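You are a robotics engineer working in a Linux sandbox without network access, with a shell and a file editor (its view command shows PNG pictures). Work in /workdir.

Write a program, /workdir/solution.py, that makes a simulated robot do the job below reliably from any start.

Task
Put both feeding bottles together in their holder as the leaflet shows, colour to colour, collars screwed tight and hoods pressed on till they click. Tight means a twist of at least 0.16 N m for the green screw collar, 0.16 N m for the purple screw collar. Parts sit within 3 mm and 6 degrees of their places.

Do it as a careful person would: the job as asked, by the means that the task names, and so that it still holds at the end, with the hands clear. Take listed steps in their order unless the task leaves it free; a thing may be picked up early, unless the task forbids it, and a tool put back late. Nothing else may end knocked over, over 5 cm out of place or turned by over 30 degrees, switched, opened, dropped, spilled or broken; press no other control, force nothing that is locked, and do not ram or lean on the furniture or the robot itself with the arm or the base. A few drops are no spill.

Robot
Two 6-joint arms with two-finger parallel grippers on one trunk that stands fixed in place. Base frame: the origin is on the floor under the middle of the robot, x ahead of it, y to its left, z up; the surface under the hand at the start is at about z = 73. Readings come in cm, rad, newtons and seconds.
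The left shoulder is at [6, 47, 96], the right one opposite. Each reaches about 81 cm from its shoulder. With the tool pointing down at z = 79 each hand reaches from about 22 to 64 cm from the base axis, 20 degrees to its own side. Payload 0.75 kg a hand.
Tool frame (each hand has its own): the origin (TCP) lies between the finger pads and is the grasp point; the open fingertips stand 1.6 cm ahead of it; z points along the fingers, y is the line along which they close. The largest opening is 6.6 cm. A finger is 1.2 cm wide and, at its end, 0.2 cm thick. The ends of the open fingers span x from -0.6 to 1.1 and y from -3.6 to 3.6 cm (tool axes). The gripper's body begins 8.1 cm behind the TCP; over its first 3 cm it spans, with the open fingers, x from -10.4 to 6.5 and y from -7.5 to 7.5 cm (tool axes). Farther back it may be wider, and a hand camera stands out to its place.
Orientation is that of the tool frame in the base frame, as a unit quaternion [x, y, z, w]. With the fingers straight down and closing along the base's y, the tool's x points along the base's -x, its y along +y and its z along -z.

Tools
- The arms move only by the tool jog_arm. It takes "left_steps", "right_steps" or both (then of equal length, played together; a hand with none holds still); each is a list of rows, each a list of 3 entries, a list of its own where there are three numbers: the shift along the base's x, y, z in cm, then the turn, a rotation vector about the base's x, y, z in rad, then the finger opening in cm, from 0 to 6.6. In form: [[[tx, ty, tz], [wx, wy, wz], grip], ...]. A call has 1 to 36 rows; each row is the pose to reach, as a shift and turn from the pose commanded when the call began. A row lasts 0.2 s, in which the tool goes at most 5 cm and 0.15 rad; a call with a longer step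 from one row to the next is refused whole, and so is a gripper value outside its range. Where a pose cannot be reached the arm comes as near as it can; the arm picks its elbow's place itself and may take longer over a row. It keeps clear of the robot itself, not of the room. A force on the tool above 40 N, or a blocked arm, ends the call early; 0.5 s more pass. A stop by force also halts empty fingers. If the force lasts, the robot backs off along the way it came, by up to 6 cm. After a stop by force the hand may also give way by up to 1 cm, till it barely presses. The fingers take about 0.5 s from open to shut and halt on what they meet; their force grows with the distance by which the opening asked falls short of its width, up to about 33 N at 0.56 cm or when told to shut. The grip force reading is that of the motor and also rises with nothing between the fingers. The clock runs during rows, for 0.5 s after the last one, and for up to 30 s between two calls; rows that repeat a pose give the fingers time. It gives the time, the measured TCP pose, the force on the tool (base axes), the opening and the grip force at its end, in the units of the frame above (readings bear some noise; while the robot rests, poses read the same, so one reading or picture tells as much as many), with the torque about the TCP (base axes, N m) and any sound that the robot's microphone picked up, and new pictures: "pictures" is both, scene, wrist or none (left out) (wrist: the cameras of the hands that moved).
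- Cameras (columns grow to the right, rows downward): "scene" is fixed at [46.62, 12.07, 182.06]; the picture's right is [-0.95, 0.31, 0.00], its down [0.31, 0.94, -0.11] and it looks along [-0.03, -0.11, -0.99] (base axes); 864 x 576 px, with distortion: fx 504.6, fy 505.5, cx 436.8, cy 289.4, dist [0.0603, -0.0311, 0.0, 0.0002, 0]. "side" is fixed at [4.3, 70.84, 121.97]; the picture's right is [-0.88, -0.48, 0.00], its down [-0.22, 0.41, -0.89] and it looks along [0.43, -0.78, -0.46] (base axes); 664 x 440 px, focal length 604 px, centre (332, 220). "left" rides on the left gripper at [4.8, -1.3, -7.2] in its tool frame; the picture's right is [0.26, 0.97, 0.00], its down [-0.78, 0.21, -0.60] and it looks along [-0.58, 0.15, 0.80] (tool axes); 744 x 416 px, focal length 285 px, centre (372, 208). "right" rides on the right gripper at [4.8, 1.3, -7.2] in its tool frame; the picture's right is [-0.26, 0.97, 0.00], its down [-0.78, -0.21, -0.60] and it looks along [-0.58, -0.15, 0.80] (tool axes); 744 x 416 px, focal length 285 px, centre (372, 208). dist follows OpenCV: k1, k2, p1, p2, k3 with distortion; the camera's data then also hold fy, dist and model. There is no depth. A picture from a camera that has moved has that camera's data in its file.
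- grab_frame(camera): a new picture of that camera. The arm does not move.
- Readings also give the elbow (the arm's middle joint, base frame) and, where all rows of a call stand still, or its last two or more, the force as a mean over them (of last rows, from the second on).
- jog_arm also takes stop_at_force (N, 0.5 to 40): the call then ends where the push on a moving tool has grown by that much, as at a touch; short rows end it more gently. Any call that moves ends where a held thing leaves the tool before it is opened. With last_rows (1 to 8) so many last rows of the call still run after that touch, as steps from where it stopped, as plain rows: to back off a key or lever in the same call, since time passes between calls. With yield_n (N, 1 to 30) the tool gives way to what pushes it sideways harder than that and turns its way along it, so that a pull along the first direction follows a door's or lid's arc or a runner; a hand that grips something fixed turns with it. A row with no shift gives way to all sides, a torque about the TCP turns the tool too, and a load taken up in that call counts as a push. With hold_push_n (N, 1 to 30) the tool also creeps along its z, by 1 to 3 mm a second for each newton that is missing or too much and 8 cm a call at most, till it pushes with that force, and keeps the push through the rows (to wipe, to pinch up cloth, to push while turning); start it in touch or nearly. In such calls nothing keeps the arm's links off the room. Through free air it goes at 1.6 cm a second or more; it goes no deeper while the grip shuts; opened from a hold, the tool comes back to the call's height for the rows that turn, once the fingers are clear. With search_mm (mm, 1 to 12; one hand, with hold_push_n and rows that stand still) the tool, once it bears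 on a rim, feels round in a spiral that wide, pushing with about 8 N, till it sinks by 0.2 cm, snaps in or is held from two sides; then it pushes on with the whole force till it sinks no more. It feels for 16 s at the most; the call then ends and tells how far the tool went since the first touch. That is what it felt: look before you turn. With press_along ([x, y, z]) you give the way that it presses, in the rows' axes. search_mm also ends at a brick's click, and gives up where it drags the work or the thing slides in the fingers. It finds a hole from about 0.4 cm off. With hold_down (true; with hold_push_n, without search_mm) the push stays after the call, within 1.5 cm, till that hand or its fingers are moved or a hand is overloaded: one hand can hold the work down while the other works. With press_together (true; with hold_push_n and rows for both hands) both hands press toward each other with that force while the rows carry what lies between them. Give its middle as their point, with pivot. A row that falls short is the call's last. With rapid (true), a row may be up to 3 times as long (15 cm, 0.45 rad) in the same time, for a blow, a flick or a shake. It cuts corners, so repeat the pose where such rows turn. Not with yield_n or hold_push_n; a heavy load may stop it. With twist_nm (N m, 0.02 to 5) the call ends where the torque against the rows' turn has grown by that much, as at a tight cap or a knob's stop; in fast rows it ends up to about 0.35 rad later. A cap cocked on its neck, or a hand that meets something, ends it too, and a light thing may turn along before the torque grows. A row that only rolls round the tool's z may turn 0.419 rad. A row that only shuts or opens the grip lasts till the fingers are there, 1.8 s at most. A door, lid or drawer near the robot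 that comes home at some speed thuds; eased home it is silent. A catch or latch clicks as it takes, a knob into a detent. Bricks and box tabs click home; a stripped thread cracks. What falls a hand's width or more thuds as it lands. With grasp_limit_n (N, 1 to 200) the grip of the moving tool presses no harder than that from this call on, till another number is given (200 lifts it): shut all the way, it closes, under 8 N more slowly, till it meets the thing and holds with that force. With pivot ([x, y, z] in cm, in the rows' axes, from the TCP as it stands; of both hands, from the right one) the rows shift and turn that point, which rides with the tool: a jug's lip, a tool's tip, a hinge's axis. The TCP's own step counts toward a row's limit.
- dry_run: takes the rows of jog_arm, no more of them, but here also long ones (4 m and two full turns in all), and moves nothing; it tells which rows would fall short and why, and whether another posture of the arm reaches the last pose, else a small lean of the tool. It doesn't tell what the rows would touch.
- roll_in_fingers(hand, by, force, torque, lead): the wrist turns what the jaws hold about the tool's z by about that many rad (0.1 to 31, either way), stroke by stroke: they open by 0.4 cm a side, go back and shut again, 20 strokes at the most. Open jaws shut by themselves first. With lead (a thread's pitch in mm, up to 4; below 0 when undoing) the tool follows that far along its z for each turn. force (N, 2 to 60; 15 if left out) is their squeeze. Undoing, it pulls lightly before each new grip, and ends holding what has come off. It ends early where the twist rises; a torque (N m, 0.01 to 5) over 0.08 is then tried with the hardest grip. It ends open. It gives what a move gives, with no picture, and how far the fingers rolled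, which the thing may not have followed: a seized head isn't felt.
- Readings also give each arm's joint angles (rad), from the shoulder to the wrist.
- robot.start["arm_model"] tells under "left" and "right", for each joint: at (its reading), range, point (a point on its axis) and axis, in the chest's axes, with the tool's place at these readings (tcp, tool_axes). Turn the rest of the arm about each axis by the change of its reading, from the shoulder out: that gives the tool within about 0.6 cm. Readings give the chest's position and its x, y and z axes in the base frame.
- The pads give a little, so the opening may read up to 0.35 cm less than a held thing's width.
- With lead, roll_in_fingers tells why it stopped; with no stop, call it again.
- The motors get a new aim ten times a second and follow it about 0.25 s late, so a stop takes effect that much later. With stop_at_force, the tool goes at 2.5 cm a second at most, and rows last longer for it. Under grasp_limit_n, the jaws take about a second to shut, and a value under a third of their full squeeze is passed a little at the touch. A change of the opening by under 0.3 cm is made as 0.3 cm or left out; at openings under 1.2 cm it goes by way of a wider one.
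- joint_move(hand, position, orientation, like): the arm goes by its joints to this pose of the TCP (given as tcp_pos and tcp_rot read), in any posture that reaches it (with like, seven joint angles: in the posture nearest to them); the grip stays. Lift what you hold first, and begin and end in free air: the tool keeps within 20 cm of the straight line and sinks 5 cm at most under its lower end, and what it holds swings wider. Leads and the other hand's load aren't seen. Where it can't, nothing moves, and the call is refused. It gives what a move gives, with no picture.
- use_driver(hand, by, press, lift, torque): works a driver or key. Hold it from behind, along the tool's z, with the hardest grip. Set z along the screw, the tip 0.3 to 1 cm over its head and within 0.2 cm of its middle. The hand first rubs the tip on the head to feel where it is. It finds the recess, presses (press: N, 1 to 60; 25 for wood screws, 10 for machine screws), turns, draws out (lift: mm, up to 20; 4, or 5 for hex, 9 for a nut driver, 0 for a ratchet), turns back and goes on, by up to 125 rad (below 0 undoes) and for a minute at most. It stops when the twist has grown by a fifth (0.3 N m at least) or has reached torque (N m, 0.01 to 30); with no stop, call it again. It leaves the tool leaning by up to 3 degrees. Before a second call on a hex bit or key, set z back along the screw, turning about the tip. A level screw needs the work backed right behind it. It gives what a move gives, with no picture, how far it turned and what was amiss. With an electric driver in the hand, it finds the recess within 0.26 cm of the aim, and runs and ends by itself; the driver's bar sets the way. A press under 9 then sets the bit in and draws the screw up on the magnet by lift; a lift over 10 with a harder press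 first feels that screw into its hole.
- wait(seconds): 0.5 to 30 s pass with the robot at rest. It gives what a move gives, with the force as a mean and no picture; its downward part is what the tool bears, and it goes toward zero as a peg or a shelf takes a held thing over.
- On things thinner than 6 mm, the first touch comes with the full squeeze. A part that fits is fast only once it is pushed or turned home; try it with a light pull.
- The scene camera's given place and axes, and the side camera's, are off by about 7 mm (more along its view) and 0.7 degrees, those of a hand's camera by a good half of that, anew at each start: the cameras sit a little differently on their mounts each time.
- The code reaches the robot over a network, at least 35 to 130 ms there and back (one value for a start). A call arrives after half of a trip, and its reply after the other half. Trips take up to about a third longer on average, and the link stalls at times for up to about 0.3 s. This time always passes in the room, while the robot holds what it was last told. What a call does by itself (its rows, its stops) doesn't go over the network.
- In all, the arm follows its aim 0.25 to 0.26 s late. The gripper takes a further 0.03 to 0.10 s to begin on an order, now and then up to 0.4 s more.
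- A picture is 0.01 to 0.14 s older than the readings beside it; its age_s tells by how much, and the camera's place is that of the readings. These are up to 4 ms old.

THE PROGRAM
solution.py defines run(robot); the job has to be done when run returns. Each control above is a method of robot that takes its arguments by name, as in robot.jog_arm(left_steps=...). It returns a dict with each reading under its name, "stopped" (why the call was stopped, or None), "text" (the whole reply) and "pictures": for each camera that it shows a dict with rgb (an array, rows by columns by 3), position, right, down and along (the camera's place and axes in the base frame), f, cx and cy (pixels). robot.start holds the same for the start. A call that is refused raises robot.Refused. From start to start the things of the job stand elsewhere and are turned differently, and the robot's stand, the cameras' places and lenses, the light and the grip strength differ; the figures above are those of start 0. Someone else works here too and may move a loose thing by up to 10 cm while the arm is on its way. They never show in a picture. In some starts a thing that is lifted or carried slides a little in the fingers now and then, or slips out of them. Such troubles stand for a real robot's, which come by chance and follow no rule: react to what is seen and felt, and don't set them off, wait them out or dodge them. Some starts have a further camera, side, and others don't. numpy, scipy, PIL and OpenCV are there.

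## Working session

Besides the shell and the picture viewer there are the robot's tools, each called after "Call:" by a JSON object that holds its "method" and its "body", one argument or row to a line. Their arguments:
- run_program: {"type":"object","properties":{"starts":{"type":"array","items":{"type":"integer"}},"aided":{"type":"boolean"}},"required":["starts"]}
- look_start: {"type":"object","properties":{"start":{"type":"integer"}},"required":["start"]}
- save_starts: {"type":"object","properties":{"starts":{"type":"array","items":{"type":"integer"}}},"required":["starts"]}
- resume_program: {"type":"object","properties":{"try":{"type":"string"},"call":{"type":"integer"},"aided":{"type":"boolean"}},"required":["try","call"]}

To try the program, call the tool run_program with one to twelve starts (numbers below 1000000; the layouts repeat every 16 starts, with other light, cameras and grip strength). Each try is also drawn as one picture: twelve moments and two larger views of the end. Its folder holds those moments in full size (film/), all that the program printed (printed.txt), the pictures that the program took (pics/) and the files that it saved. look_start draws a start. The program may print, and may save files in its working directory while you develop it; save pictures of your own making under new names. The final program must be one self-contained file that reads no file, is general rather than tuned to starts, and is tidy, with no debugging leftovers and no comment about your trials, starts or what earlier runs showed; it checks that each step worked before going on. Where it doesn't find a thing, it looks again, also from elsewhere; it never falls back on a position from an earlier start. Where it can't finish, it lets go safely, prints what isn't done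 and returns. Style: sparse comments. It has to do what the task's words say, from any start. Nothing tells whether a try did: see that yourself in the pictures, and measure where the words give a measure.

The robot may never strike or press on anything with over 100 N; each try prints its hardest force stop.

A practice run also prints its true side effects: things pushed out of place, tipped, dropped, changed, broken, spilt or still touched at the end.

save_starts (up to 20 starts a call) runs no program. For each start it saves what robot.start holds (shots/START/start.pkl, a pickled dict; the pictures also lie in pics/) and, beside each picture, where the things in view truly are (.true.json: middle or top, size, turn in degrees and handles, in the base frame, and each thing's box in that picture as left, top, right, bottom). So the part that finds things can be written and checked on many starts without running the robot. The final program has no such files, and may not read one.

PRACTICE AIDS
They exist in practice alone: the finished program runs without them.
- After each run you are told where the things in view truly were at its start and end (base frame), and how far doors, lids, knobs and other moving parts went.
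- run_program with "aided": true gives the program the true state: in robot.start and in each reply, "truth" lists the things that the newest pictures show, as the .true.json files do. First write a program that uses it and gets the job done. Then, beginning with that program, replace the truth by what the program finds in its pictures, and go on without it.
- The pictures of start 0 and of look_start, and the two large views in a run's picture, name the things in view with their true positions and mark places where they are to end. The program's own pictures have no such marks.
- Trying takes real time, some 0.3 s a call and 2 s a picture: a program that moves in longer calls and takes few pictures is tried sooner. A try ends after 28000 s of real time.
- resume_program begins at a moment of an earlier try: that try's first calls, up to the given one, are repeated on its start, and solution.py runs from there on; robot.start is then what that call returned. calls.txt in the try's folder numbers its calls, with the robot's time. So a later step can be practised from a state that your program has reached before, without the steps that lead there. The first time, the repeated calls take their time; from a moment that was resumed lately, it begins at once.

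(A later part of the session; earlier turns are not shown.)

```bash
cd /workdir && wc -l src/* && cat src/7_job.py
```

```text
   90 src/1_geom.py
  173 src/2_shapes.py
  220 src/3_vision.py
  202 src/4_arm.py
  287 src/5_world.py
  203 src/6_plan.py
  508 src/7_job.py
 1683 total


# ---------------------------------------------------------------- the job

TWIST, WOUND, STROKE, THREAD, SHOULDER_GAP = 0.21, -2.65, 4.9, 3 * np.pi, 4.6
TIPS = np.array([0.25, 0, 1.6])
SUNK = {'collar': 0.45, 'hood': 0.1}


class Job(Planner):

    def __init__(self, robot):
        super().__init__(robot)
        self.turned = dict.fromkeys(SETS, 0.0)

    def travel(self, arm, q):
        for other in self.arms:
            if other is not arm and q is not arm.home:
                self.park(other)
        if not arm.synced:
            arm.sync()
        arm.follow(self.route(arm, q))

    def park(self, arm):
        if abs(arm.q - arm.home).max() > 0.1:
            self.travel(arm, arm.home)

    def visit(self, arm, point, roll=0.0, lean=0.0):
        q = self.overlook(arm, point, roll, lean)
        if q is not None:
            self.travel(arm, q)
        return q is not None

    def look(self, arm, *things, roam=False):
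        """Take a picture, learn from all in it and tell whether some things are there (None: hidden)."""
        if arm.held and not self.holds(arm):
            raise Trouble(f'the {arm.held} is not in the hand')
        view = self.picture(arm)
        self.observe(view, things)
        return [self.inspect(view, thing, roam) for thing in things]

    def holds(self, arm):
        self.carry(arm)
        gap = arm.held.distance(apply(arm.tool(), PAD))[0]
        return arm.width > 0.4 and gap < (2.5 if arm.held is self.holder else 0.8)

    def overview(self):
        """Let the scene camera find what is missing or has been moved."""
        for arm in self.arms:
            self.park(arm)
            self.carry(arm)
        view, first = self.picture(), not self.table.any()
        if first:
            self.map_table(view)
        for thing, seen in self.observe(view, [arm.held for arm in self.arms]).items():
            if seen is False:
                self.inspect(view, thing)
        for thing in self.things:
            if thing.T is None:
                self.search(view, thing)
        if first:
            self.add_pegs(view)

    def survey(self):
        """Find everything and learn the true geometry of both arms from views in varied postures."""
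        self.overview()
        for thing in self.known():
            if thing.kind in RESTS:
                self.loosen(thing, LOOSE['part'] / 2)
        for arm in self.arms:
            near = [thing.centre() for thing in self.known(self.leaflet) if thing.centre()[1] * arm.side > 0]
            middle = np.mean(near or [arm.shoulder + [40, -15 * arm.side, -20]], 0)
            holder = middle if self.holder.T is None else self.holder.centre()
            for point, roll, lean in ((middle, 0, 0), (middle, 1.5, 0), (middle, 0, 0.6), (middle, -1.5, 0),
                                      (middle, -2.7, 0), (holder, -0.8, 0), ((middle + holder) / 2, 0.8, 0.3)):
                if self.visit(arm, point, roll * arm.side, lean):
                    self.look(arm)
                    self.check_bands(arm.view)
        if self.holder.T is None:
            self.find(self.holder)

    def find(self, thing):
        """Search from above, then with the hand cameras all over the table."""
        if thing.kind == 'collar':
            self.parts['hood', thing.colour].T = None  # It may have been mistaken for the collar.
        self.overview()
        for arm in self.arms:
            for reach, swing in zip(*grid([45, 62, 32], [0.7, 0.2, -0.3, 1.1])):
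                point = arm.shoulder * [1, 1, 0] + turn(2, -arm.side * swing) @ [reach, 0, TABLE]
                if thing.T is None and self.visit(arm, point):
                    view = self.picture(arm)
                    self.observe(view)
                    self.map_table(view)
                    self.search(view, thing)
        if thing.T is None:
            thing.phantoms = []
            raise Trouble(f'the {thing} is not to be found')

    def base_of(self, kind, colour):
        return self.holder if kind == 'bottle' else self.parts['bottle', colour]

    def seat_of(self, kind, colour):
        base = self.base_of(kind, colour)
        return base.T @ shift(RINGS[colour] * (base is self.holder) + SEATS[kind].height * Z)

    def misfit(self, part, seat):
        """How far a part is off a seat: sideways, in height and in tilt."""
        T = inverse(seat) @ part.T
        away = part.centre(T) - part.middle
        return norm(away[:2]), away[2], tilt_of(T)

    def examine(self, thing, roll):
        """Look down on a thing from close by, and forget it where it does not show."""
        arm = self.nearest(thing.centre())
        if self.visit(arm, thing.centre(), roll) and not all(self.look(arm, thing, roam=True)):
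            thing.refute()

    def make_room(self, thing):
        """Put aside the nearest loose part that may keep the hand from a thing."""
        others = [other for other in self.known(thing, *self.mounted) if other.kind in RESTS]
        for other in sorted(others, key=lambda other: norm(other.centre() - thing.centre()))[:2]:
            rests = [rest for rest in self.rests(other) if norm(other.centre(rest) - thing.centre()) > 15]
            if norm(other.centre() - thing.centre()) < 14 and self.plan(other, rests):
                plan = self.pick(other, rests)
                return self.lay(plan.arm, plan.goal)

    def approach(self, thing, goals, base):
        """Go to where a thing is seen and can be taken on its way to one of the goals. Returns the plan."""
        seen = False
        for attempt in range(8):
            if thing.T is None:
                self.find(thing)
            if not seen and (attempt or tilt_of(thing.T) > 0.5):
                self.examine(thing, (attempt + 1) % 3 - 1)
            plan = None if thing.T is None else self.plan(thing, goals, base)
            if plan is None:
                if base and attempt % 2 and thing.T is not None:
                    self.make_room(thing)
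                seen = False
                continue
            arm, gate = plan.arm, thing.T @ plan.grasp @ shift(-BACK * Z)
            away = difference(gate, arm.tool())
            if seen and norm(away[:3]) < 1.5 and norm(away[3:]) < 0.2:
                arm.settle(gate, tolerance=0.2)
                return plan
            arm.opening = plan.grip.opening
            self.travel(arm, arm.solve(gate)[0])
            seen, = self.look(arm, thing, roam=True)
            aside, above, _ = self.misfit(thing, goals[0])
            # What lies deeper than the seat is another part that has been fitted already.
            if not seen or base in self.mounted and aside < 2.5 and above < -0.6:
                thing.refute()
                seen = False
            elif tilt_of(thing.T) < 0.09 and thing.kind in RESTS:
                for ground in (TABLE, TABLE + 0.8):
                    if abs(thing.T[2, 3] - ground) < 0.3:
                        self.level(thing, ground)
        raise Trouble(f'there is no way to take the {thing}')

    def pick(self, thing, goals, base=None):
        plan = self.approach(thing, goals, base)
        arm, target = plan.arm, thing.T @ plan.grasp
        arm.opening = plan.grip.opening
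        arm.move(target @ shift(-1.2 * Z))
        if not all(self.look(arm, thing)) or norm(difference(thing.T @ plan.grasp, target)[:3]) > 0.7:
            raise Trouble(f'the {thing} was not where the hand went')
        target = thing.T @ plan.grasp
        arm.settle(target @ shift(-1.2 * Z), PAD, 0.1)
        arm.move(target, speed=0.4)
        arm.settle(target, PAD, 0.13)
        arm.jaws(0, plan.grip.force)
        if abs(arm.width - plan.grip.width) > 0.4:
            raise Trouble(f'the grip on the {thing} is wrong')
        self.carry(arm)
        self.loosen(thing, [0.08, 0.08, 0.04, 0.02, 0.02, 0.02])
        arm.held, arm.grip, arm.grasp, thing.phantoms = thing, plan.grip, plan.grasp, []
        arm.reload(thing is self.holder)
        arm.move(lift(4.5 if thing.kind == 'vent' else 3) @ arm.tool())
        self.look(arm, thing)
        return plan

    def aimed(self, arm, goal):
        """The tool pose that brings the held thing to a goal, without turning it about its own axis."""
        self.carry(arm)
        M = inverse(goal) @ arm.held.T
        spin = np.arctan2(M[1, 0] - M[0, 1], M[0, 0] + M[1, 1]) if arm.held.kind in RESTS else 0
        return goal @ pose(turn(2, spin)) @ inverse(arm.held.T) @ arm.tool()

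    def gate(self, arm, goal, base=None):
        """The best tool pose that holds the load in the free air over a goal, or None."""
        self.carry(arm)
        thing, clear = arm.held, SEATS[base and arm.held.kind].clear
        tools = goal @ spins(thing.kind) @ inverse(thing.T) @ arm.tool()
        cost = self.rate(arm, tools, arm.grip.opening, clear, [thing, base])
        return lift(clear) @ tools[cost.argmin()] if np.isfinite(cost.min()) else None

    def hover(self, arm, goal, base):
        """Carry the held thing to the free air over its goal, with a look at its base on the way."""
        sure = base is None
        for _ in range(4):
            before = goal()
            gate = self.gate(arm, before, base)
            if gate is None:
                raise Trouble(f'the {arm.held} cannot be brought to its place as it is held')
            if sure:
                return self.travel(arm, arm.solve(gate)[0])
            self.travel(arm, self.vantage(arm, base, gate))
            seen = self.look(arm, base, arm.held)[0]
            sure = seen and norm(difference(goal(), before)[:3]) < 1.5
            if not seen:
                self.overview()
        raise Trouble(f'the place for the {arm.held} could not be made out')

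    def sink(self, arm, target, rim):
        """Go down to a tool pose in short steps. Returns False where the load is caught on the rim."""
        for height in np.linspace(rim + 0.3, -0.1, 2 + round(rim / 0.45))[1:]:
            arm.move(lift(height) @ target, speed=0.15, free=False)
            above = arm.tool()[2, 3] - target[2, 3]
            if above - height > (0.35 if above > rim - 0.4 else 0.7):
                break
        return above < max(rim - 0.4, 0.3)

    def insert(self, arm, goal, base):
        """Lower the held part into its place. Where it catches on a rim, lift it a little and aim anew."""
        self.hover(arm, goal, base)
        part, seat = arm.held, SEATS[arm.held.kind]
        self.look(arm, base, part)
        target = self.aimed(arm, goal())
        arm.settle(lift(seat.clear) @ target, tolerance=0.2)
        for _ in range(8):
            arm.move(lift(seat.rim + 0.3) @ target, speed=0.5)
            if self.look(arm, base, part)[1] is False:
                raise Trouble(f'the {part} is not seen over its place')
            target, foot = self.aimed(arm, goal()), (inverse(arm.tool()) @ part.T)[:3, 3]
            arm.settle(lift(seat.rim + 0.3) @ target, foot)
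            if self.sink(arm, target, seat.rim) and self.look(arm, base, part)[1] is not False:
                aside, above, tilt = self.misfit(part, goal())
                if aside < (0.7 if base is self.holder else 0.35) and above < 0.45 and tilt < 0.12:
                    return
            self.loosen(base, NUDGE / 8)
        raise Trouble(f'the {part} does not go into its place')

    def lay(self, arm, rest):
        """Leave the held thing on the table. Where it does not show in the hand, feel for the table."""
        self.hover(arm, lambda: rest, None)
        doubt = 0 if all(self.look(arm, arm.held)) else 2.7
        target = self.aimed(arm, rest)
        arm.move(lift(doubt + 0.3) @ target, speed=0.5)
        arm.settle(lift(doubt + 0.3) @ target, tolerance=0.2)
        self.sink(arm, target, doubt)
        self.let_go(arm)

    def empty(self, arm):
        thing, arm.held = arm.held, None
        if thing.kind == 'teat':
            thing.squash(Z, 1)
        arm.reload(thing is self.holder)
        return thing

    def let_go(self, arm):
        self.carry(arm)
        self.loosen(self.empty(arm), [0.15, 0.15, 0.2, 0.04, 0.04, 0.04])
        arm.jaws(arm.grip.opening)
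        arm.move(arm.tool() @ shift(-BACK * Z))

    def set_down(self, arm):
        """Leave the held thing at some free place on the table."""
        thing = arm.held
        here = [thing.resting(thing.centre(), 0, np.arctan2(thing.T[1, 0], thing.T[0, 0]), TABLE)]
        for height in (0, 0.5, 1.5):
            for rest in self.rests(thing) if thing.kind in RESTS else here:
                if self.gate(arm, lift(height) @ rest) is not None:
                    return self.lay(arm, lift(height) @ rest)
        raise Trouble(f'there is no place to leave the {thing}')

    def set_holder(self):
        for arm in self.arms:
            if arm.held:
                self.set_down(arm)
        if self.holder.T is None:
            self.find(self.holder)
        goals = self.holder_goals()
        if len(goals):
            plan = self.pick(self.holder, goals)
            self.lay(plan.arm, plan.goal)
            self.level(self.holder, TABLE)
            if not all(self.look(plan.arm, self.holder)):
                self.overview()

    def fetch(self, part, colour):
        """Get a part in hand as it is needed, setting it down and taking it anew where one grasp won't do."""
        for _ in range(4):
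            self.overview()
            seat = self.seat_of(part.kind, colour)
            plan = self.pick(part, [seat], self.base_of(part.kind, colour))
            if plan.goal is seat:
                return plan.arm
            self.lay(plan.arm, plan.goal)
        raise Trouble(f'the {part} cannot be taken as it is needed')

    def seated(self, arm, part, colour, sunk=0.0):
        """Look at a part from two sides and tell whether it sits in its place."""
        base = self.base_of(part.kind, colour)
        self.look(arm, base, part)
        self.travel(arm, self.vantage(arm, part, arm.tool()))
        seen = self.look(arm, base, part)[1]
        seat = lift(-sunk) @ self.seat_of(part.kind, colour)
        _, above, tilt = self.misfit(part, seat)
        if not seen or not -0.5 < above < 0.3 or tilt > 0.09:
            return False
        self.level(part, seat[2, 3])
        return self.misfit(part, seat)[0] < 0.25

    def over(self, part, colour, opening):
        """Bring a hand straight above a part on a bottle, wound back. Returns the arm and its pose by height."""
        bottle = self.parts['bottle', colour]
        arm, tools = self.nearest(bottle.centre()), SPINS @ pose(turn(1, np.pi)) @ shift(-TIPS)
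        q, room = arm.solve(bottle.T @ lift(SEATS['hood'].height + 4.5) @ tools)
        best = abs(q[:, 5] - WOUND).argmin()
        if room[best] < -0.05:
            raise Trouble(f'the {bottle} is out of reach')
        arm.opening = opening
        self.travel(arm, arm.solve(lift(3) @ arm.tool(q[best]))[0])
        if not any(self.look(arm, bottle, part)):
            self.overview()
            raise Trouble(f'the {part} is not seen on its bottle')
        return arm, lambda height: bottle.T @ lift(height) @ tools[best]

    def arrived(self, part, colour):
        """Whether a part that was left or lost on the way has come to sit in its place."""
        if part.T is None:
            self.overview()
        seat = self.seat_of(part.kind, colour)
        arm = self.nearest(seat[:3, 3])
        if part.T is not None and self.misfit(part, seat)[0] > 2 or not self.visit(arm, part.centre(seat)):
            return False
        part.T, part.phantoms = None, [place for place in part.phantoms if norm(place - part.centre(seat)) > 5]
        self.look(arm, self.base_of(part.kind, colour))
        if self.adopt(arm.view, part, self.perches(arm.view, part, seat), 0.3):
            self.travel(arm, self.vantage(arm, part, pose(arm.tool()[:3, :3], part.centre(seat) + 8 * Z)))
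            if self.seated(arm, part, colour):
                return True
            if not self.measure(arm.view, part, 0.4):
                part.T = None
        return False

    def place(self, kind, colour):
        part, base = self.parts[kind, colour], self.base_of(kind, colour)
        arm = next((arm for arm in self.arms if arm.held is part), None)
        if not arm and (kind == 'hood' and self.clicked() or self.arrived(part, colour)):
            return
        arm = arm or self.fetch(part, colour)
        self.loosen(base, NUDGE / 8)
        self.insert(arm, lambda: self.seat_of(kind, colour), base)
        if kind == 'hood':
            self.snap(arm, (6, 12, 17, 21))
        self.let_go(arm)
        if not self.seated(arm, part, colour):
            raise Trouble(f'the {part} does not sit right')

    def stroke(self, arm, collar):
        """Press on the collar's shoulder, so that the bottle stays, and turn. Returns whether the collar resisted."""
        arm.press(6)
        arm.jaws(0)
        if abs(arm.width - 4.05) > 0.35:
            raise Trouble(f'the grip on the {collar} is wrong')
        for _ in range(3):
            arm.press(30)
        try:
            arm.roll(STROKE, TIPS, twist_nm=TWIST)
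        except Trouble as stop:
            if 'torque grew' not in str(stop):
                raise
            return True
        resists = arm.moment[2] > TWIST + 0.05
        arm.press(3)
        return resists

    def screw(self, colour):
        """Turn a collar down in strokes until it has resisted twice at the end of its thread."""
        bottle, collar = self.parts['bottle', colour], self.parts['collar', colour]
        arm, tool = self.over(collar, colour, SHOULDER_GAP)
        before = False
        for _ in range(6):
            shoulder = SEATS['collar'].height + 2 - SUNK['collar'] * min(self.turned[colour] / THREAD, 1)
            arm.move(tool(shoulder + 1))
            self.loosen(collar, [0.02, 0.02, 0.2, 0, 0, 0])
            if not any(self.look(arm, bottle, collar)):
                raise Trouble(f'the {collar} is not seen on its bottle')
            arm.settle(tool(shoulder + 1), TIPS, 0.08)
            start = arm.q
            arm.move(tool(shoulder - 0.1), speed=0.3, free=False)
            resists = self.stroke(arm, collar)
            angle = arm.q[5] - start[5]
            self.turned[colour] += angle
            arm.jaws(6.2)
            arm.move(lift(1.7) @ arm.tool(), free=False)
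            if before and resists and self.turned[colour] > THREAD - 1:
                arm.move(lift(4) @ arm.tool())
                if self.seated(arm, collar, colour, SUNK['collar']):
                    return
                break
            before = resists
            arm.roll(-angle, TIPS)
            arm.jaws(SHOULDER_GAP)
        raise Trouble(f'the {collar} is not screwed down')

    def clicked(self):
        return any(sound in arm.heard for arm in self.arms for sound in ('snap', 'click'))

    def snap(self, arm, forces):
        """Press on a hood harder and harder until it clicks."""
        rest = arm.q
        for force in forces:
            if not self.clicked():
                arm.press(force)
        arm.drive([rest], free=False)

    def press_home(self, colour):
        """Where a hood has not clicked yet, press on its dome with the fingertips."""
        hood, top = self.parts['hood', colour], SEATS['hood'].height + 4.2
        if not self.clicked():
            arm, tool = self.over(hood, colour, 2.0)
            arm.move(tool(top + 0.8))
            arm.settle(tool(top + 0.8), TIPS, 0.08)
            arm.move(tool(top - 0.2), speed=0.3, free=False)
            self.snap(arm, (6, 12, 18, 24, 29, 33, 34, 34))
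            arm.move(lift(4) @ arm.tool())
        if not self.clicked():
            raise Trouble(f'the {hood} does not click')

    def check_grip(self, arm):
        """Give up a thing that has slipped out or come down on something, and a collar that may have caught its thread."""
        arm.jaws(0, arm.grip.force)
        self.carry(arm)
        thing, slipped = arm.held, abs(arm.width - arm.grip.width) > 0.4
        gap = self.clearance(apply(thing.T, thing.skin()), [thing])
        if slipped and gap < 2.5 or thing.kind == 'collar' and gap < 1:
            self.loosen(self.empty(arm), LOOSE['part'])
        elif arm.width < 0.4:
            self.empty(arm).T = None

    def recover(self, regrip):
        """After a mishap, see what the hands still hold and draw them back into free air."""
        for arm in self.arms:
            if not arm.synced:
                arm.sync()
            if arm.held:
                self.check_grip(arm)
            if arm.held:
                arm.move(lift(4 if arm.tool()[2, 3] < 95 else 0) @ arm.tool())
                if not self.holds(arm):
                    arm.held.T = arm.tool() @ inverse(arm.grasp)
                if regrip or abs(arm.width - arm.grip.width) > 0.4:
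                    self.set_down(arm)
            elif self.clearance(apply(arm.tool(), hand_points(arm.width)), []) < 3:
                arm.jaws(6.6)
                arm.move(arm.tool() @ shift(-BACK * Z))

    def persist(self, step, *args):
        for attempt in range(9):
            try:
                if attempt:
                    self.recover(regrip=attempt % 3 == 0)
                return step(*args)
            except (Trouble, self.robot.Refused) as trouble:
                failure = trouble
        raise Trouble(failure)

    def fit(self, kind, colour):
        twins = [self.parts[kind, each] for each in SETS]
        if kind in ('vent', 'teat') and colour == SETS[0] and all(twin.T is not None for twin in twins):
            self.parts.update(zip([(kind, each) for each in SETS], sorted(twins, key=lambda twin: -twin.T[1, 3])))
        part, base = self.parts[kind, colour], self.base_of(kind, colour)
        for arm in self.arms:
            arm.heard = ''
        self.persist(self.place, kind, colour)
        if kind in SUNK:
            self.persist(self.screw if kind == 'collar' else self.press_home, colour)
        if kind == 'bottle':
            self.mounted.append(part)
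        else:
            base.pieces.append(Piece(SHAPES[kind], part.colour, lift(SEATS[kind].height - SUNK.get(kind, 0))))
            self.things.remove(part)

    def withdraw(self):
        self.recover(regrip=True)
        for arm in self.arms:
            self.park(arm)

    def run(self):
        steps = [(kind, colour) for kind in ORDER for colour in SETS]
        try:
            self.persist(self.survey)
            self.persist(self.set_holder)
            while steps:
                self.fit(*steps[0])
                del steps[0]
        except Trouble as trouble:
            print(f'Stopped because {trouble}. Not done:', ', '.join(f'{kind} ({colour} set)' for kind, colour in steps))
        try:
            self.persist(self.withdraw)
        except Trouble as trouble:
            print(f'The hands are not clear because {trouble}.')


def run(robot):
    Job(robot).run()
```

```bash
cd /workdir && cat src/5_world.py src/6_plan.py
```

```text
# ---------------------------------------------------------------- the world

SETS = ('green', 'purple')
ORDER = ('bottle', 'vent', 'teat', 'collar', 'hood')
PLAIN_FIRST = ('holder', 'board', 'leaflet', 'bottle', 'vent', 'collar', 'hood', 'teat')
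SCENE_DOUBT = [0.6, 0.6, 1.2, 0.012, 0.012, 0.012]
SHAKE = [0.025, 0.025, 0.025, 0.001, 0.001, 0.001]
NUDGE = np.array([0.3, 0.3, 0, 0, 0, 0])
EPS = 1e-5


def motion(poses, point):
    """The twists about a point that lead from the first pose to each of the slightly changed others."""
    D = poses[1:] @ inverse(poses[0])
    return np.c_[apply(D, point)[:, 0] - point, rotvec(D[:, :3, :3])].T / EPS


def nudged(x):
    return x + EPS * np.eye(len(x) + 1, len(x), -1)


class World:
    """What is known of arms, cameras and things, with one covariance over all their errors."""

    def __init__(self, robot):
        self.robot, self.balances = robot, {}
        self.arms = [Arm(robot, 'left'), Arm(robot, 'right')]
        self.leaflet = Thing('leaflet', 'white', [Piece(SHAPES['card'], 'white', CARD),
                                                  Piece(SHAPES['prop'], None, shift(9.65 * X))])
        self.holder = Thing('holder', 'white', [Piece(SHAPES['plate'], 'white', pose())] +
                            [Piece(SHAPES['ring'], colour, shift(place)) for colour, place in RINGS.items()])
        self.boards = [Thing('board', 'bamboo') for _ in SETS]
        self.parts = {(kind, colour): Thing(kind, {'vent': 'blue', 'teat': 'amber'}.get(kind, colour))
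                      for kind in ORDER for colour in SETS}
        self.things = [self.leaflet, self.holder, *self.boards, *self.parts.values()]
        self.arms[0].slot, self.arms[1].slot, self.scene_slot, self.shake_slot = (
            slice(0, 18), slice(18, 36), slice(36, 42), slice(42, 48))
        for i, thing in enumerate(self.things):
            thing.slot = slice(48 + 6 * i, 54 + 6 * i)
        self.P = np.diag(np.r_[ARM_DOUBT, ARM_DOUBT, SCENE_DOUBT, np.zeros(6 + 6 * len(self.things))] ** 2)
        self.scene_errors, self.shake = np.zeros(6), np.zeros(6)
        self.table, self.mounted, self.bands = np.zeros(PLAN.shape[:2]), [], 0

    def known(self, *but):
        return [thing for thing in self.things if thing.T is not None and thing not in but]

    def forget(self, slot, doubt):
        self.P[slot], self.P[:, slot] = 0, 0
        self.P[slot, slot] = np.diag(np.square(doubt))

    def loosen(self, thing, doubt):
        self.P[thing.slot, thing.slot] += np.diag(np.square(doubt))

    def update(self, G, weight, pull):
        PG = self.P @ G.T
        K = PG @ np.linalg.inv(np.eye(len(G)) + weight @ G @ PG)
        self.P -= K @ weight @ PG.T
        self.P = (self.P + self.P.T) / 2
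        x = K @ pull
        for arm in self.arms:
            arm.errors = arm.errors + x[arm.slot]
        self.scene_errors, self.shake = self.scene_errors + x[self.scene_slot], self.shake + x[self.shake_slot]
        for thing in self.known():
            thing.T = thing.moved(thing.T, x[thing.slot])

    def carry(self, arm):
        """Move the held thing along with the tool."""
        if arm.held:
            errors, thing = nudged(arm.errors), arm.held
            D = arm.tool(arm.q, errors) @ inverse(arm.tool(arm.anchor, errors))
            thing.T, F = D[0] @ thing.T, np.eye(len(self.P))
            F[thing.slot, thing.slot] = np.kron(np.eye(2), D[0, :3, :3])
            F[thing.slot, arm.slot] = motion(D, thing.centre())
            self.P = F @ self.P @ F.T
        arm.anchor = arm.q

    def let_slide(self, arm):
        """Allow for the held thing's sliding down or outward, and its pivoting between the pads."""
        slot, (_, across, along) = arm.held.slot, arm.tool()[:3, :3].T
        ways = np.array([np.r_[0.4 * Z, 0 * Z], np.r_[0.4 * along, 0 * Z], np.r_[0 * Z, 0.03 * across]])
        self.P[slot, slot] += ways.T @ ways
        self.loosen(arm.held, [0.03, 0.03, 0, 0.003, 0.003, 0.003])
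        if arm.held.kind == 'teat':
            arm.held.squash(across, min(arm.width / (1.135 * arm.grip.width), 1))

    def picture(self, arm=None):
        name = arm.name if arm else 'scene'
        return self.open(self.robot.grab_frame(camera=name)['pictures'][name], arm)

    def open(self, picture, arm):
        view = View(picture, self.balances.setdefault(arm, []), not (arm and arm.held))
        view.arm, view.given, self.shake = arm, view.T, np.zeros(6)
        self.forget(self.shake_slot, SHAKE)
        if arm:
            arm.refine(view.given @ inverse(arm.mount), 2e-4)
            self.carry(arm)
            arm.view = view
            if arm.held:
                self.let_slide(arm)
        self.aim(view)
        return view

    def aim(self, view):
        shake = from_twist(nudged(self.shake))
        if view.arm:
            view.slot, poses = view.arm.slot, view.arm.camera(view.arm.q, nudged(view.arm.errors))
        else:
            view.slot, poses = self.scene_slot, view.given @ from_twist(nudged(self.scene_errors))
        view.T, view.changes = poses[0] @ shake[0], ((view.slot, poses), (self.shake_slot, poses[0] @ shake))

    def link(self, view, thing):
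        """How the errors move a thing against the camera, and the noise of a fit that no picture averages out."""
        G, ray = np.zeros((6, len(self.P))), thing.centre() - view.T[:3, 3]
        G[:, thing.slot] = np.eye(6)
        for slot, poses in view.changes:
            G[:, slot] = -motion(poses, thing.centre())
        pixel, size = 1 / view.scale(thing.centre()), thing.size
        noise = np.zeros((6, 6))
        noise[:3, :3] = (0.01 + 0.25 * pixel) ** 2 * np.eye(3) + np.outer(ray, ray) * ((0.012 + 0.25 * pixel) / size) ** 2
        noise[3:, 3:] = ((0.025 + 0.5 * pixel) / size) ** 2 * np.eye(3)
        return G, noise

    def measure(self, view, thing, mark, slack=np.zeros(6)):
        """Fit a thing where it is expected and learn from it; slack allows for its having moved."""
        G, noise = self.link(view, thing)
        doubt = G @ self.P @ G.T + noise + np.diag(np.square(slack))
        fit = view.fit(thing, thing.T, doubt, self.known(thing))
        if fit is None or fit.share < (0.12 if thing is self.holder else 0.25):
            return None
        if fit.score < mark or fit.twist @ np.linalg.solve(doubt, fit.twist) > 18:
            return False
        self.loosen(thing, slack)
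        self.learn(view, thing, fit.weight, fit.pull)
        return True

    def learn(self, view, thing, weight, pull):
        G, noise = self.link(view, thing)
        damp = np.linalg.inv(np.eye(6) + weight @ noise)
        self.update(G, damp @ weight, damp @ pull)
        self.aim(view)

    def observe(self, view, but=()):
        """Learn from all that the picture shows, the plainest things first. Returns what became of each."""
        order = sorted(self.known(*but), key=lambda thing: PLAIN_FIRST.index(thing.kind))
        seen = dict.fromkeys(order, False)
        for mark in (0.65, 0.5, 0.33):
            if mark > 0.4 or any(seen.values()):
                seen.update({thing: self.measure(view, thing, mark) for thing in order if seen[thing] is False})
        return seen

    def map_table(self, view):
        """Add the wood that lies well below a camera to the map of the table."""
        below = unit(view.T[:3, 3] - PLAN - TABLE * Z)[..., 2] > 0.6
        wood = np.uint8(below & (view.from_above(view.maps['wood'], TABLE) > 0.5))
        wood = cv2.morphologyEx(wood, cv2.MORPH_OPEN, np.ones((13, 13))) | np.uint8(self.table > 0)
        contours = cv2.findContours(wood, cv2.RETR_EXTERNAL, cv2.CHAIN_APPROX_SIMPLE)[0]
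        contour = np.concatenate([c for c in contours if cv2.contourArea(c) >= 0.2 * max(map(cv2.contourArea, contours))])
        top = np.pad(cv2.fillConvexPoly(np.zeros_like(wood), cv2.convexHull(contour), 1)[1:-1, 1:-1], 1)
        self.table = cv2.distanceTransform(top, cv2.DIST_L2, 5) * CELL

    def inland(self, points):
        """How far points lie within the table's edge."""
        cells = np.clip((points - PLAN[0, 0])[..., :2] / CELL, 0, np.array(self.table.shape) - 1).astype(int)
        return self.table[cells[..., 0], cells[..., 1]]

    def ground(self, point):
        on_board = [board.distance(np.r_[point[:2], TABLE + 0.3][None]) < 0 for board in self.boards if board.T is not None]
        return TABLE + 0.8 * np.any(on_board)

    def seeds(self, view, thing):
        free = 1 - view.covered([other for other in self.known(thing) if other.kind != 'board' or thing.kind == 'board'])
        colours, height, radius = SEEDS[thing.kind]
        eye = view.T[:3, 3]
        on_table = self.inland(eye + (PLAN - eye) * (eye[2] - TABLE) / max(eye[2] - TABLE - height, 1)) > 0
        plans = [view.from_above(view.maps[colour or thing.colour] * free, TABLE + height) * on_table for colour in colours]
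        near, wide = ([cv2.GaussianBlur(plan, (0, 0), k * radius / CELL) for plan in plans] for k in (1, 2))
        density = np.min(np.subtract(near, wide), 0)
        density *= np.min([norm(PLAN[..., :2] - arm.shoulder[:2]) for arm in self.arms], 0) < (80 if thing.kind in RESTS else 110)
        peaks = np.argwhere((density == cv2.dilate(density, np.ones((9, 9)))) & (density > max(0.2 * density.max(), 0.02)))
        return [PLAN[i, j] for i, j in sorted(peaks, key=lambda peak: -density[tuple(peak)])[:5]]

    def candidates(self, view, thing, within=None):
        """Fits of a thing all over the picture, in each way that it can rest."""
        doubt, others = LOOSE.get(thing.kind, LOOSE['part']), self.known(thing)
        yaws = {'leaflet': range(-40, 41, 20), 'board': range(0, 180, 20)}.get(thing.kind, range(0, 360, 24))
        for seed in self.seeds(view, thing):
            if within and norm((seed - thing.centre())[:2]) > within:
                continue
            ground = self.ground(seed) if thing.kind in RESTS else TABLE
            poses = [thing.resting(seed, np.radians(tilt), np.radians(yaw), ground) for tilt in RESTS.get(thing.kind, [0])
                     for yaw in (yaws if tilt % 180 or thing.kind not in RESTS else [0])]
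            spread = np.eye(2) * (0.8 * doubt[0] * view.scale(thing.centre(poses[0]))) ** 2
            contrast = [view.slide(view.outline(thing, T, []), spread)[1] for T in poses]
            for k in {0, len(poses) - 1, *np.argsort(contrast)[-3:]}:
                fit = view.fit(thing, poses[k], np.diag(doubt ** 2), others)
                if fit:
                    yield from (fit, view.fit(thing, fit.T, np.diag((doubt / 3) ** 2), others))
                if fit and k == 0 and thing.kind in ('teat', 'collar', 'hood'):
                    yield from (view.fit(thing, T, np.diag((doubt / 2) ** 2), others) for T in self.leaning(thing, fit.T))

    def leaning(self, thing, T):
        """The pose in which a part at about T would lean on a board's edge, if there is one."""
        ways = turn(2, AROUND[::4]) @ X
        downhill = -sum(self.ground(thing.centre(T) + thing.size * way) * way for way in ways)
        return [thing.resting(thing.centre(T), 0.3, np.arctan2(downhill[1], downhill[0]), TABLE)] if norm(downhill) > 1 else []

    def perches(self, view, part, seat):
        """Fits of a part that sits on its seat, squarely or cocked to any side."""
        doubt, others = np.diag((LOOSE['part'] / 2) ** 2), self.known(part)
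        for T in (seat, *seat @ lift(0.3 + 0.35 * part.size) @ pose(rot(0.35 * turn(2, AROUND[::8]) @ X))):
            fit = view.fit(part, T, doubt, others)
            if fit:
                yield from (fit, view.fit(part, fit.T, doubt, others))

    def possible(self, thing, T):
        """Whether a pose is over the table, not where another loose part lies and not refuted twice before."""
        rivals = [other for other in self.known(thing, *self.mounted) if other.kind in RESTS and thing.kind in RESTS]
        margin = {'leaflet': 5, 'bottle': 2}.get(thing.kind, -(thing.kind in RESTS))  # The floor, too, is white.
        return (self.inland(T[:3, 3]) > margin and all(norm(other.centre() - thing.centre(T)) > 3 for other in rivals)
                and sum(norm(place - thing.centre(T)) < 3 for place in thing.phantoms) < 2)

    def adopt(self, view, thing, fits, mark):
        """Take the best of some fits as the thing's new pose, if it beats the mark."""
        fits = [fit for fit in fits if fit and fit.share > 0.3 and fit.score > 0.3 and self.possible(thing, fit.T)]
        merits = [view.merit(thing, fit) for fit in fits]
        if not fits or max(merits) < mark:
            return False
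        fit = fits[np.argmax(merits)]
        before, thing.T = thing.T, fit.T
        self.forget(thing.slot, LOOSE.get(thing.kind, LOOSE['part']) * [3, 3, 1, 1, 1, 1])
        self.learn(view, thing, fit.weight, fit.pull - fit.weight @ fit.twist)
        for bottle in self.mounted if thing is self.holder else []:
            bottle.T = thing.T @ inverse(before) @ bottle.T
            self.loosen(bottle, NUDGE)
        return True

    def search(self, view, thing):
        return self.adopt(view, thing, self.candidates(view, thing), 0.25)

    def inspect(self, view, thing, roam=True):
        """Make sure of one thing, which may have moved or been misjudged. Returns whether it was seen."""
        if thing in self.mounted:
            return self.measure(view, thing, 0.3) or self.measure(view, thing, 0.33, NUDGE)
        G, noise = self.link(view, thing)
        others, doubt = self.known(thing), LOOSE.get(thing.kind, LOOSE['part']) / 2
        near = view.fit(thing, thing.T, G @ self.P @ G.T + noise, others)
        mark = max(view.merit(thing, near) + 0.15, 0.35) if near else 0.35
        changes, held = np.zeros((1, 6)), any(thing is arm.held for arm in self.arms)
        if thing.kind in RESTS and mark < 0.85:
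            changes = np.r_[changes, 0.3 * np.eye(6)[3:5], -0.3 * np.eye(6)[3:5]]
        if held and mark < 0.6:
            changes = np.r_[changes, np.outer(np.arange(-4, 0, 0.7), np.eye(6)[2])]
        fits = [view.fit(thing, thing.moved(thing.T, change), np.diag(doubt ** 2), others) for change in changes]
        if roam and not held and (not near or near.score < 0.55 or tilt_of(thing.T) > 0.5):
            fits += self.candidates(view, thing, within=15)
        return (self.adopt(view, thing, fits, mark) or self.measure(view, thing, 0.33)
                or self.measure(view, thing, 0.33, doubt / 2))

    def check_bands(self, view):
        """The bottles' colours hardly show from above: swap the two where views from the side say so."""
        bottles = [self.parts['bottle', colour] for colour in SETS]
        self.bands += sum(view.marks(bottle, bottle.T) for bottle in bottles if bottle.T is not None)
        if self.bands < -0.8:
            self.bands, bottles[0].T, bottles[1].T = -self.bands, bottles[1].T, bottles[0].T
            for bottle in bottles:
                self.forget(bottle.slot, LOOSE['part'])

    def level(self, thing, height):
        """Learn from a thing's standing flat at a known height."""
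        G = np.zeros((3, len(self.P)))
        G[:, thing.slot] = np.eye(6)[2:5]
        weight = np.diag(1 / np.square([0.04, 0.004, 0.004]))
        self.update(G, weight, weight @ np.r_[height - thing.T[2, 3], np.cross(thing.T[:3, 2], Z)[:2]])

    def add_pegs(self, view):
        """Each board has a peg in one corner. Count one wherever the corner is not seen to be bare."""
        parts = self.known(*self.boards)
        doubtful = np.maximum(view.covered(parts), cv2.dilate(ramp(view.light, 0.6, 0.4), np.ones((3, 3))))
        for board in set(self.boards) & set(self.known()):
            board.pieces = board.pieces[:1]
            for corner in np.stack(grid([-6, 6], [-6, 6], [3.8]), 1):
                top = apply(board.T, corner)
                taken = any(part.distance(top - 2 * Z) < 0 for part in parts if part.kind != 'vent')
                if view.sample(doubtful, view.project(top)[None]) > 0.5 and not taken:
                    board.pieces.append(Piece(SHAPES['peg'], None, shift(corner * [1, 1, 0])))


# ---------------------------------------------------------------- planning

# A grip: height of the fingertips on the part, width there, opening before it, force, range of lean, cost.
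Grip = namedtuple('Grip', 'tip width opening force least most cost')
GRIPS = {
    'holder': [Grip(1.6, 4.65, 6.6, 200, 0, 20, 0)],
    'bottle': [Grip(6.3, 4.8, 6.6, 200, 0, 60, 0), Grip(4.6, 4.8, 6.6, 200, 30, 180, 0.3)],
    'vent': [Grip(7.8, 1.1, 4.8, 20, 0, 60, 0), Grip(7.8, 1.1, 2.4, 20, 0, 85, 2), Grip(4.0, 0.75, 2.0, 20, 55, 125, 5)],
    'teat': [Grip(0.55, 2.55, 5.0, 2, 0, 90, 0), Grip(0.55, 2.55, 3.6, 2, 0, 90, 2), Grip(1.0, 2.5, 4.0, 2, 90, 110, 2),
             Grip(2.4, 1.05, 2.2, 2, 0, 180, 8)],
    'collar': [Grip(0.35, 4.85, 6.6, 200, 0, 180, 0), Grip(0.75, 4.85, 5.8, 200, 0, 180, 2)],
    'hood': [Grip(0.4, 4.8, 6.6, 200, 0, 180, 0), Grip(0.7, 4.8, 5.8, 200, 0, 180, 2)],
}
# A seat: height of the part's foot over its base, of the narrow passage over the seat, and of free air.
Seat = namedtuple('Seat', 'height rim clear')
SEATS = {'bottle': Seat(1.1, 2.25, 4.5), 'vent': Seat(3.6, 0.7, 9), 'teat': Seat(11.1, 1.4, 3.5),
         'collar': Seat(10.05, 1.3, 6.8), 'hood': Seat(11.8, 0.6, 5.2), None: Seat(0, 0, 3)}
PAD = np.array([0.3, 0, 0.85])
BACK = 7.0
SPINS = pose(turn(2, np.radians(np.arange(0, 360, 15))))
LEANS = np.array([*range(-175, -45, 10), *range(-45, 45, 5), *range(45, 180, 10)])
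RAISES = np.array([[0, 0, 0, 0, 0, 0], [0, -0.1, 0, 0, 0.05, 0], [0, -0.22, 0, 0, 0.15, 0], [0, -0.45, 0.2, 0, 0.2, 0],
                   [0, -0.75, 0.45, 0, 0.2, 0]])

Plan = namedtuple('Plan', 'cost arm grip grasp goal')


def hand_points(opening):
    z, across, outer, side = grid([1.6, 0.5, -1, -3, -5.5], [-1, 1], [0, 1], [-1, 1])
    fingers = np.c_[0.3 + across * (0.55 + 0.24 * (1.6 - z)), side * (opening / 2 + outer * (0.25 + 0.4 * (1.6 - z))), z]
    boxes = [(np.linspace(-10.4, 6.5, 6), np.linspace(-7.5, 7.5, 5), [-8.1]), ([3.3, 6.3], [-2.8, 0, 2.8], [-6.5]),
             ([-13.5, 7], np.linspace(-7.5, 7.5, 4), [-11.5, -17])]
    return np.concatenate([fingers] + [np.stack(grid(*box), 1) for box in boxes])


def spins(kind):
    return SPINS if kind in RESTS else SPINS[:1]


@cache
def grasps(kind):
    """The ways to hold a thing: tool poses in its frame, in each turn about its axis, with grips and costs."""
    ways = []
    for grip in GRIPS[kind]:
        leans = np.radians(LEANS[(abs(LEANS) >= grip.least) & (abs(LEANS) <= grip.most)])
        twists = ([0], [0]) if kind in RESTS else ([-np.pi / 2, np.pi / 2], np.linspace(-0.2, 0.2, 7))
        for lean, roll, cant in zip(*grid(leans, *twists)):
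            height = grip.tip + max(0.75 * np.cos(lean) + 0.7 * abs(np.sin(lean)), 0.7)
            R = turn(2, roll) @ turn(1, np.pi + lean) @ turn(0, cant)
            ways.append((lift(height) @ pose(R) @ shift(-PAD), grip, grip.cost + 3 * lean ** 2 + 80 * cant ** 2))
    poses, grips, costs = zip(*ways)
    return spins(kind) @ np.array(poses)[:, None], grips, np.array(costs)


class Planner(World):
    """Chooses grasps, places and paths that are in reach and clear of everything known."""

    def clearance(self, points, but, floor=1):
        """The least gap of each set of points. Height over the table and boards counts floor times."""
        gaps = np.minimum(floor * (points[..., 2] - TABLE - 0.1), SHAPES['stand'].distance(points))
        for thing in self.known(*but):
            for shape, _, offset in thing.pieces:
                at = thing.T @ offset
                near = norm(points - at[:3, 3]) < shape.radius + shape.high + 4
                local = apply(inverse(at), points[near])
                over = floor * (local[:, 2] - 0.9) if shape is SHAPES['board'] else -np.inf
                gaps[near] = np.minimum(gaps[near], np.maximum(shape.distance(local), over))
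        return gaps.min(-1)

    def rate(self, arm, tools, opening, rise, but):
        """The cost of working at each tool pose, which is left backwards and upwards."""
        stations = np.array([tools @ shift(-BACK * Z), tools @ shift(-BACK / 2 * Z), tools, lift(rise) @ tools])
        q, room = arm.solve(stations)
        room, cost = room.min(0), np.full(tools.shape[:-2], np.inf)
        fine = room > 0.02
        if fine.any():
            gap = self.clearance(apply(stations[:, fine], hand_points(opening)), but, floor=8).min(0)
            q = q[0, fine]
            cost[fine] = (np.where(gap > 0.25, 2 * np.maximum(2 - gap, 0) ** 2, np.inf) + 0.05 / room[fine]
                          + 0.4 * q[:, 3] ** 2 + 0.03 * q[:, 5] ** 2 + 0.2 * np.minimum(norm(q - arm.q), 1.5))
        return cost

    def options(self, thing, T, base=None):
        """The cost of holding a thing that is at T, on a base or on the table, for each arm, grasp and turn."""
        poses, grips, _ = grasps(thing.kind)
        openings, rise = np.array([grip.opening for grip in grips]), SEATS[base and thing.kind].clear
        costs = np.empty((2, *poses.shape[:2]))
        for opening in set(openings):
            rows = openings == opening
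            costs[:, rows] = [self.rate(arm, T @ poses[rows], opening, rise, [thing, base]) for arm in self.arms]
        return costs

    def join(self, thing, start, end, goal):
        poses, grips, costs = grasps(thing.kind)
        total = costs + start.min(2) + end.min(2)
        arm, way = np.unravel_index(total.argmin(), total.shape)
        return Plan(total.min(), self.arms[arm], grips[way], poses[way, start[arm, way].argmin()], goal)

    def plan(self, thing, goals, base=None):
        """The best way to the first of some goals that can be reached; for a part, else to a rest on the way."""
        start, plans = self.options(thing, thing.T, base if base and base.distance(thing.centre()[None]) < 2 else None), []
        if not np.isfinite(start.min()):
            return None
        for goal in goals:
            end = self.options(thing, goal, base)
            direct = self.join(thing, start, end, goal)
            if np.isfinite(direct.cost):
                return direct
        for rest in self.rests(thing) if base else []:
            between = self.options(thing, rest)
            first, second = self.join(thing, start, between, rest), self.join(thing, between, end, goal)
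            plans.append(first._replace(cost=first.cost + min(second.cost, 100 + 10 * tilt_of(rest))))
            if sum(plan.cost < 100 for plan in plans) > 6:
                break
        return min((plan for plan in plans if np.isfinite(plan.cost)), key=lambda plan: plan.cost, default=None)

    def exposed(self, points):
        """How much too near points are to the table's edge for a thing that falls there."""
        return np.maximum(16 - self.inland(points), 0)

    def roomy(self, thing, poses, gap):
        """Which of these poses put a thing well on the table and apart from all others."""
        points = apply(poses, thing.skin())
        points[..., 2] = TABLE + 0.5
        return (self.inland(points).min(-1) > 4) & (self.clearance(points, [thing], floor=100) > gap)

    def rests(self, thing):
        """Poses at free places on the table: first those near the thing, then those that both arms reach."""
        spots = np.stack(grid(np.arange(30, 66, 2.0), np.arange(-70, 71, 2.0), [0]), 1)
        off = abs(np.array([norm((spots - arm.shoulder)[:, :2]) for arm in self.arms]) - 47)
        cost = 0.15 * norm((spots - thing.centre())[:, :2]) + self.exposed(spots)
        cost[~self.roomy(thing, np.array([thing.resting(spot, 0, 0, TABLE) for spot in spots]), 4)] = np.inf
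        for stretch in 4 * [off.min(0)] + 3 * [off.max(0)]:
            spot = spots[(cost + stretch).argmin()]
            cost[norm(spots - spot) < 9] = np.inf
            poses = np.array([thing.resting(spot, np.radians(tilt), yaw, TABLE) for tilt in RESTS[thing.kind][:2]
                              for yaw in (np.arange(10) * np.pi / 5 if tilt else [0])])
            yield from poses[self.roomy(thing, poses, 2)]

    def nearest(self, point):
        return min(self.arms, key=lambda arm: norm((point - arm.shoulder)[:2]))

    def holder_goals(self):
        """Places for the holder from which each arm reaches its ring, the best first. None where it may stay."""
        dx, dy, yaw = grid(np.arange(-24, 25, 1.5), np.arange(-24, 25, 1.5), np.radians(np.arange(-180, 180, 10)))
        poses = self.holder.moved(self.holder.T, np.c_[dx, dy, np.zeros((len(dx), 3)), yaw])
        rings = apply(poses, np.array(list(RINGS.values())))
        away = np.array([norm((rings - arm.shoulder)[..., :2]) for arm in self.arms])
        own, change = away[[0, 1], :, [0, 1]].T, 0.06 * np.hypot(dx, dy) + 0.5 * abs(yaw)
        cost = (0.03 * np.maximum(own - 55, 0) ** 2 + 3 * np.maximum(away.min(0) - 56, 0)).sum(1) + change
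        cost += 1.5 * (change > 0.01) + 0.15 * self.exposed(rings).sum(1)
        best = np.argsort(cost)[:6000]
        best = best[cost[best] < cost[change.argmin()]]
        return poses[best][self.roomy(self.holder, poses[best], 1.5)][:200:10]

    def route(self, arm, q):
        """Postures that lead to q, raised as far as is needed to keep hand and load clear."""
        self.carry(arm)
        points = hand_points(max(arm.width, arm.opening))
        if arm.held:
            points = np.r_[points, apply(inverse(arm.tool()) @ arm.held.T, arm.held.skin())]
        routes = []
        for first, second in zip(*grid(*[range(len(RAISES))] * 2)):
            corners = [arm.q, np.clip(arm.q + RAISES[first], LOW, HIGH + 0.2) if first else arm.q,
                       np.clip(q + RAISES[second], LOW, HIGH + 0.2), q]
            path = np.concatenate([np.linspace(a, b, 2 + int(abs(b - a)[:5].max() / 0.04 + abs(b - a)[5] / 0.2))
                                   for a, b in zip(corners, corners[1:])])
            swept = apply(arm.tool(path), points)
            gaps, steps = self.clearance(swept, [arm.held]), norm(np.diff(swept, axis=0)).max(1)
            cost = (np.maximum(3.5 - gaps[1:], 0) ** 3 * steps).sum() + 0.3 * steps.sum()
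            routes.append((gaps.min() < min(gaps[0], gaps[-1], 1) - 0.3, cost, path))
        blocked, _, path = min(routes, key=lambda route: route[:2])
        if blocked:
            raise Trouble(f'the {arm.name} arm has no free way')
        return path

    def overlook(self, arm, point, roll, lean=0.0):
        """A posture from which the hand camera sees a place on the table, or None."""
        R = arm.downward(point, roll, np.arange(lean, 1, 0.05))
        tools = pose(R, point - R @ (arm.mount[:3, 3] + [-9, 0, 28]))
        tools[:, 2, 3] = np.maximum(tools[:, 2, 3], 94)
        q, room = arm.solve(tools)
        fine = (room > 0) & (self.clearance(apply(tools, hand_points(6.6)), []) > 4)
        return q[fine.argmax()] if fine.any() else None

    def vantage(self, arm, thing, tool):
        """A posture near a tool pose from which the camera sees a thing aslant, past the fingers and their load."""
        view, load = arm.view, [arm.held] if arm.held else []
        view.T = arm.camera(arm.q, arm.errors)
        offsets = np.stack(grid(np.arange(-9, 10, 3.0), np.arange(-9, 10, 3.0), [0, 2, 5]), 1)
        tools, points = shift(offsets) @ tool, hand_points(arm.width)
        if load:
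            points = np.r_[points, apply(inverse(arm.tool()) @ arm.held.T, arm.held.skin())]
        q, room = arm.solve(tools)
        pixels = view.project(apply(arm.tool() @ inverse(tools) @ thing.T, thing.skin()))
        shown = view.inside(pixels) * (1 - view.sample(np.maximum(view.robot, view.covered(load)), pixels))
        slant = norm(unit((tools @ arm.mount)[:, :3, 3] - thing.centre())[:, :2])
        merit = shown.mean(1) + 0.5 * np.minimum(slant, 0.6) - 0.012 * norm(offsets)
        merit -= 0.02 * len(load) * self.exposed(tools[:, :3, 3])
        merit -= 10 * (room < 0.01) + 5 * np.maximum(1.5 - self.clearance(apply(tools, points), load), 0)
        return q[merit.argmax()]
```

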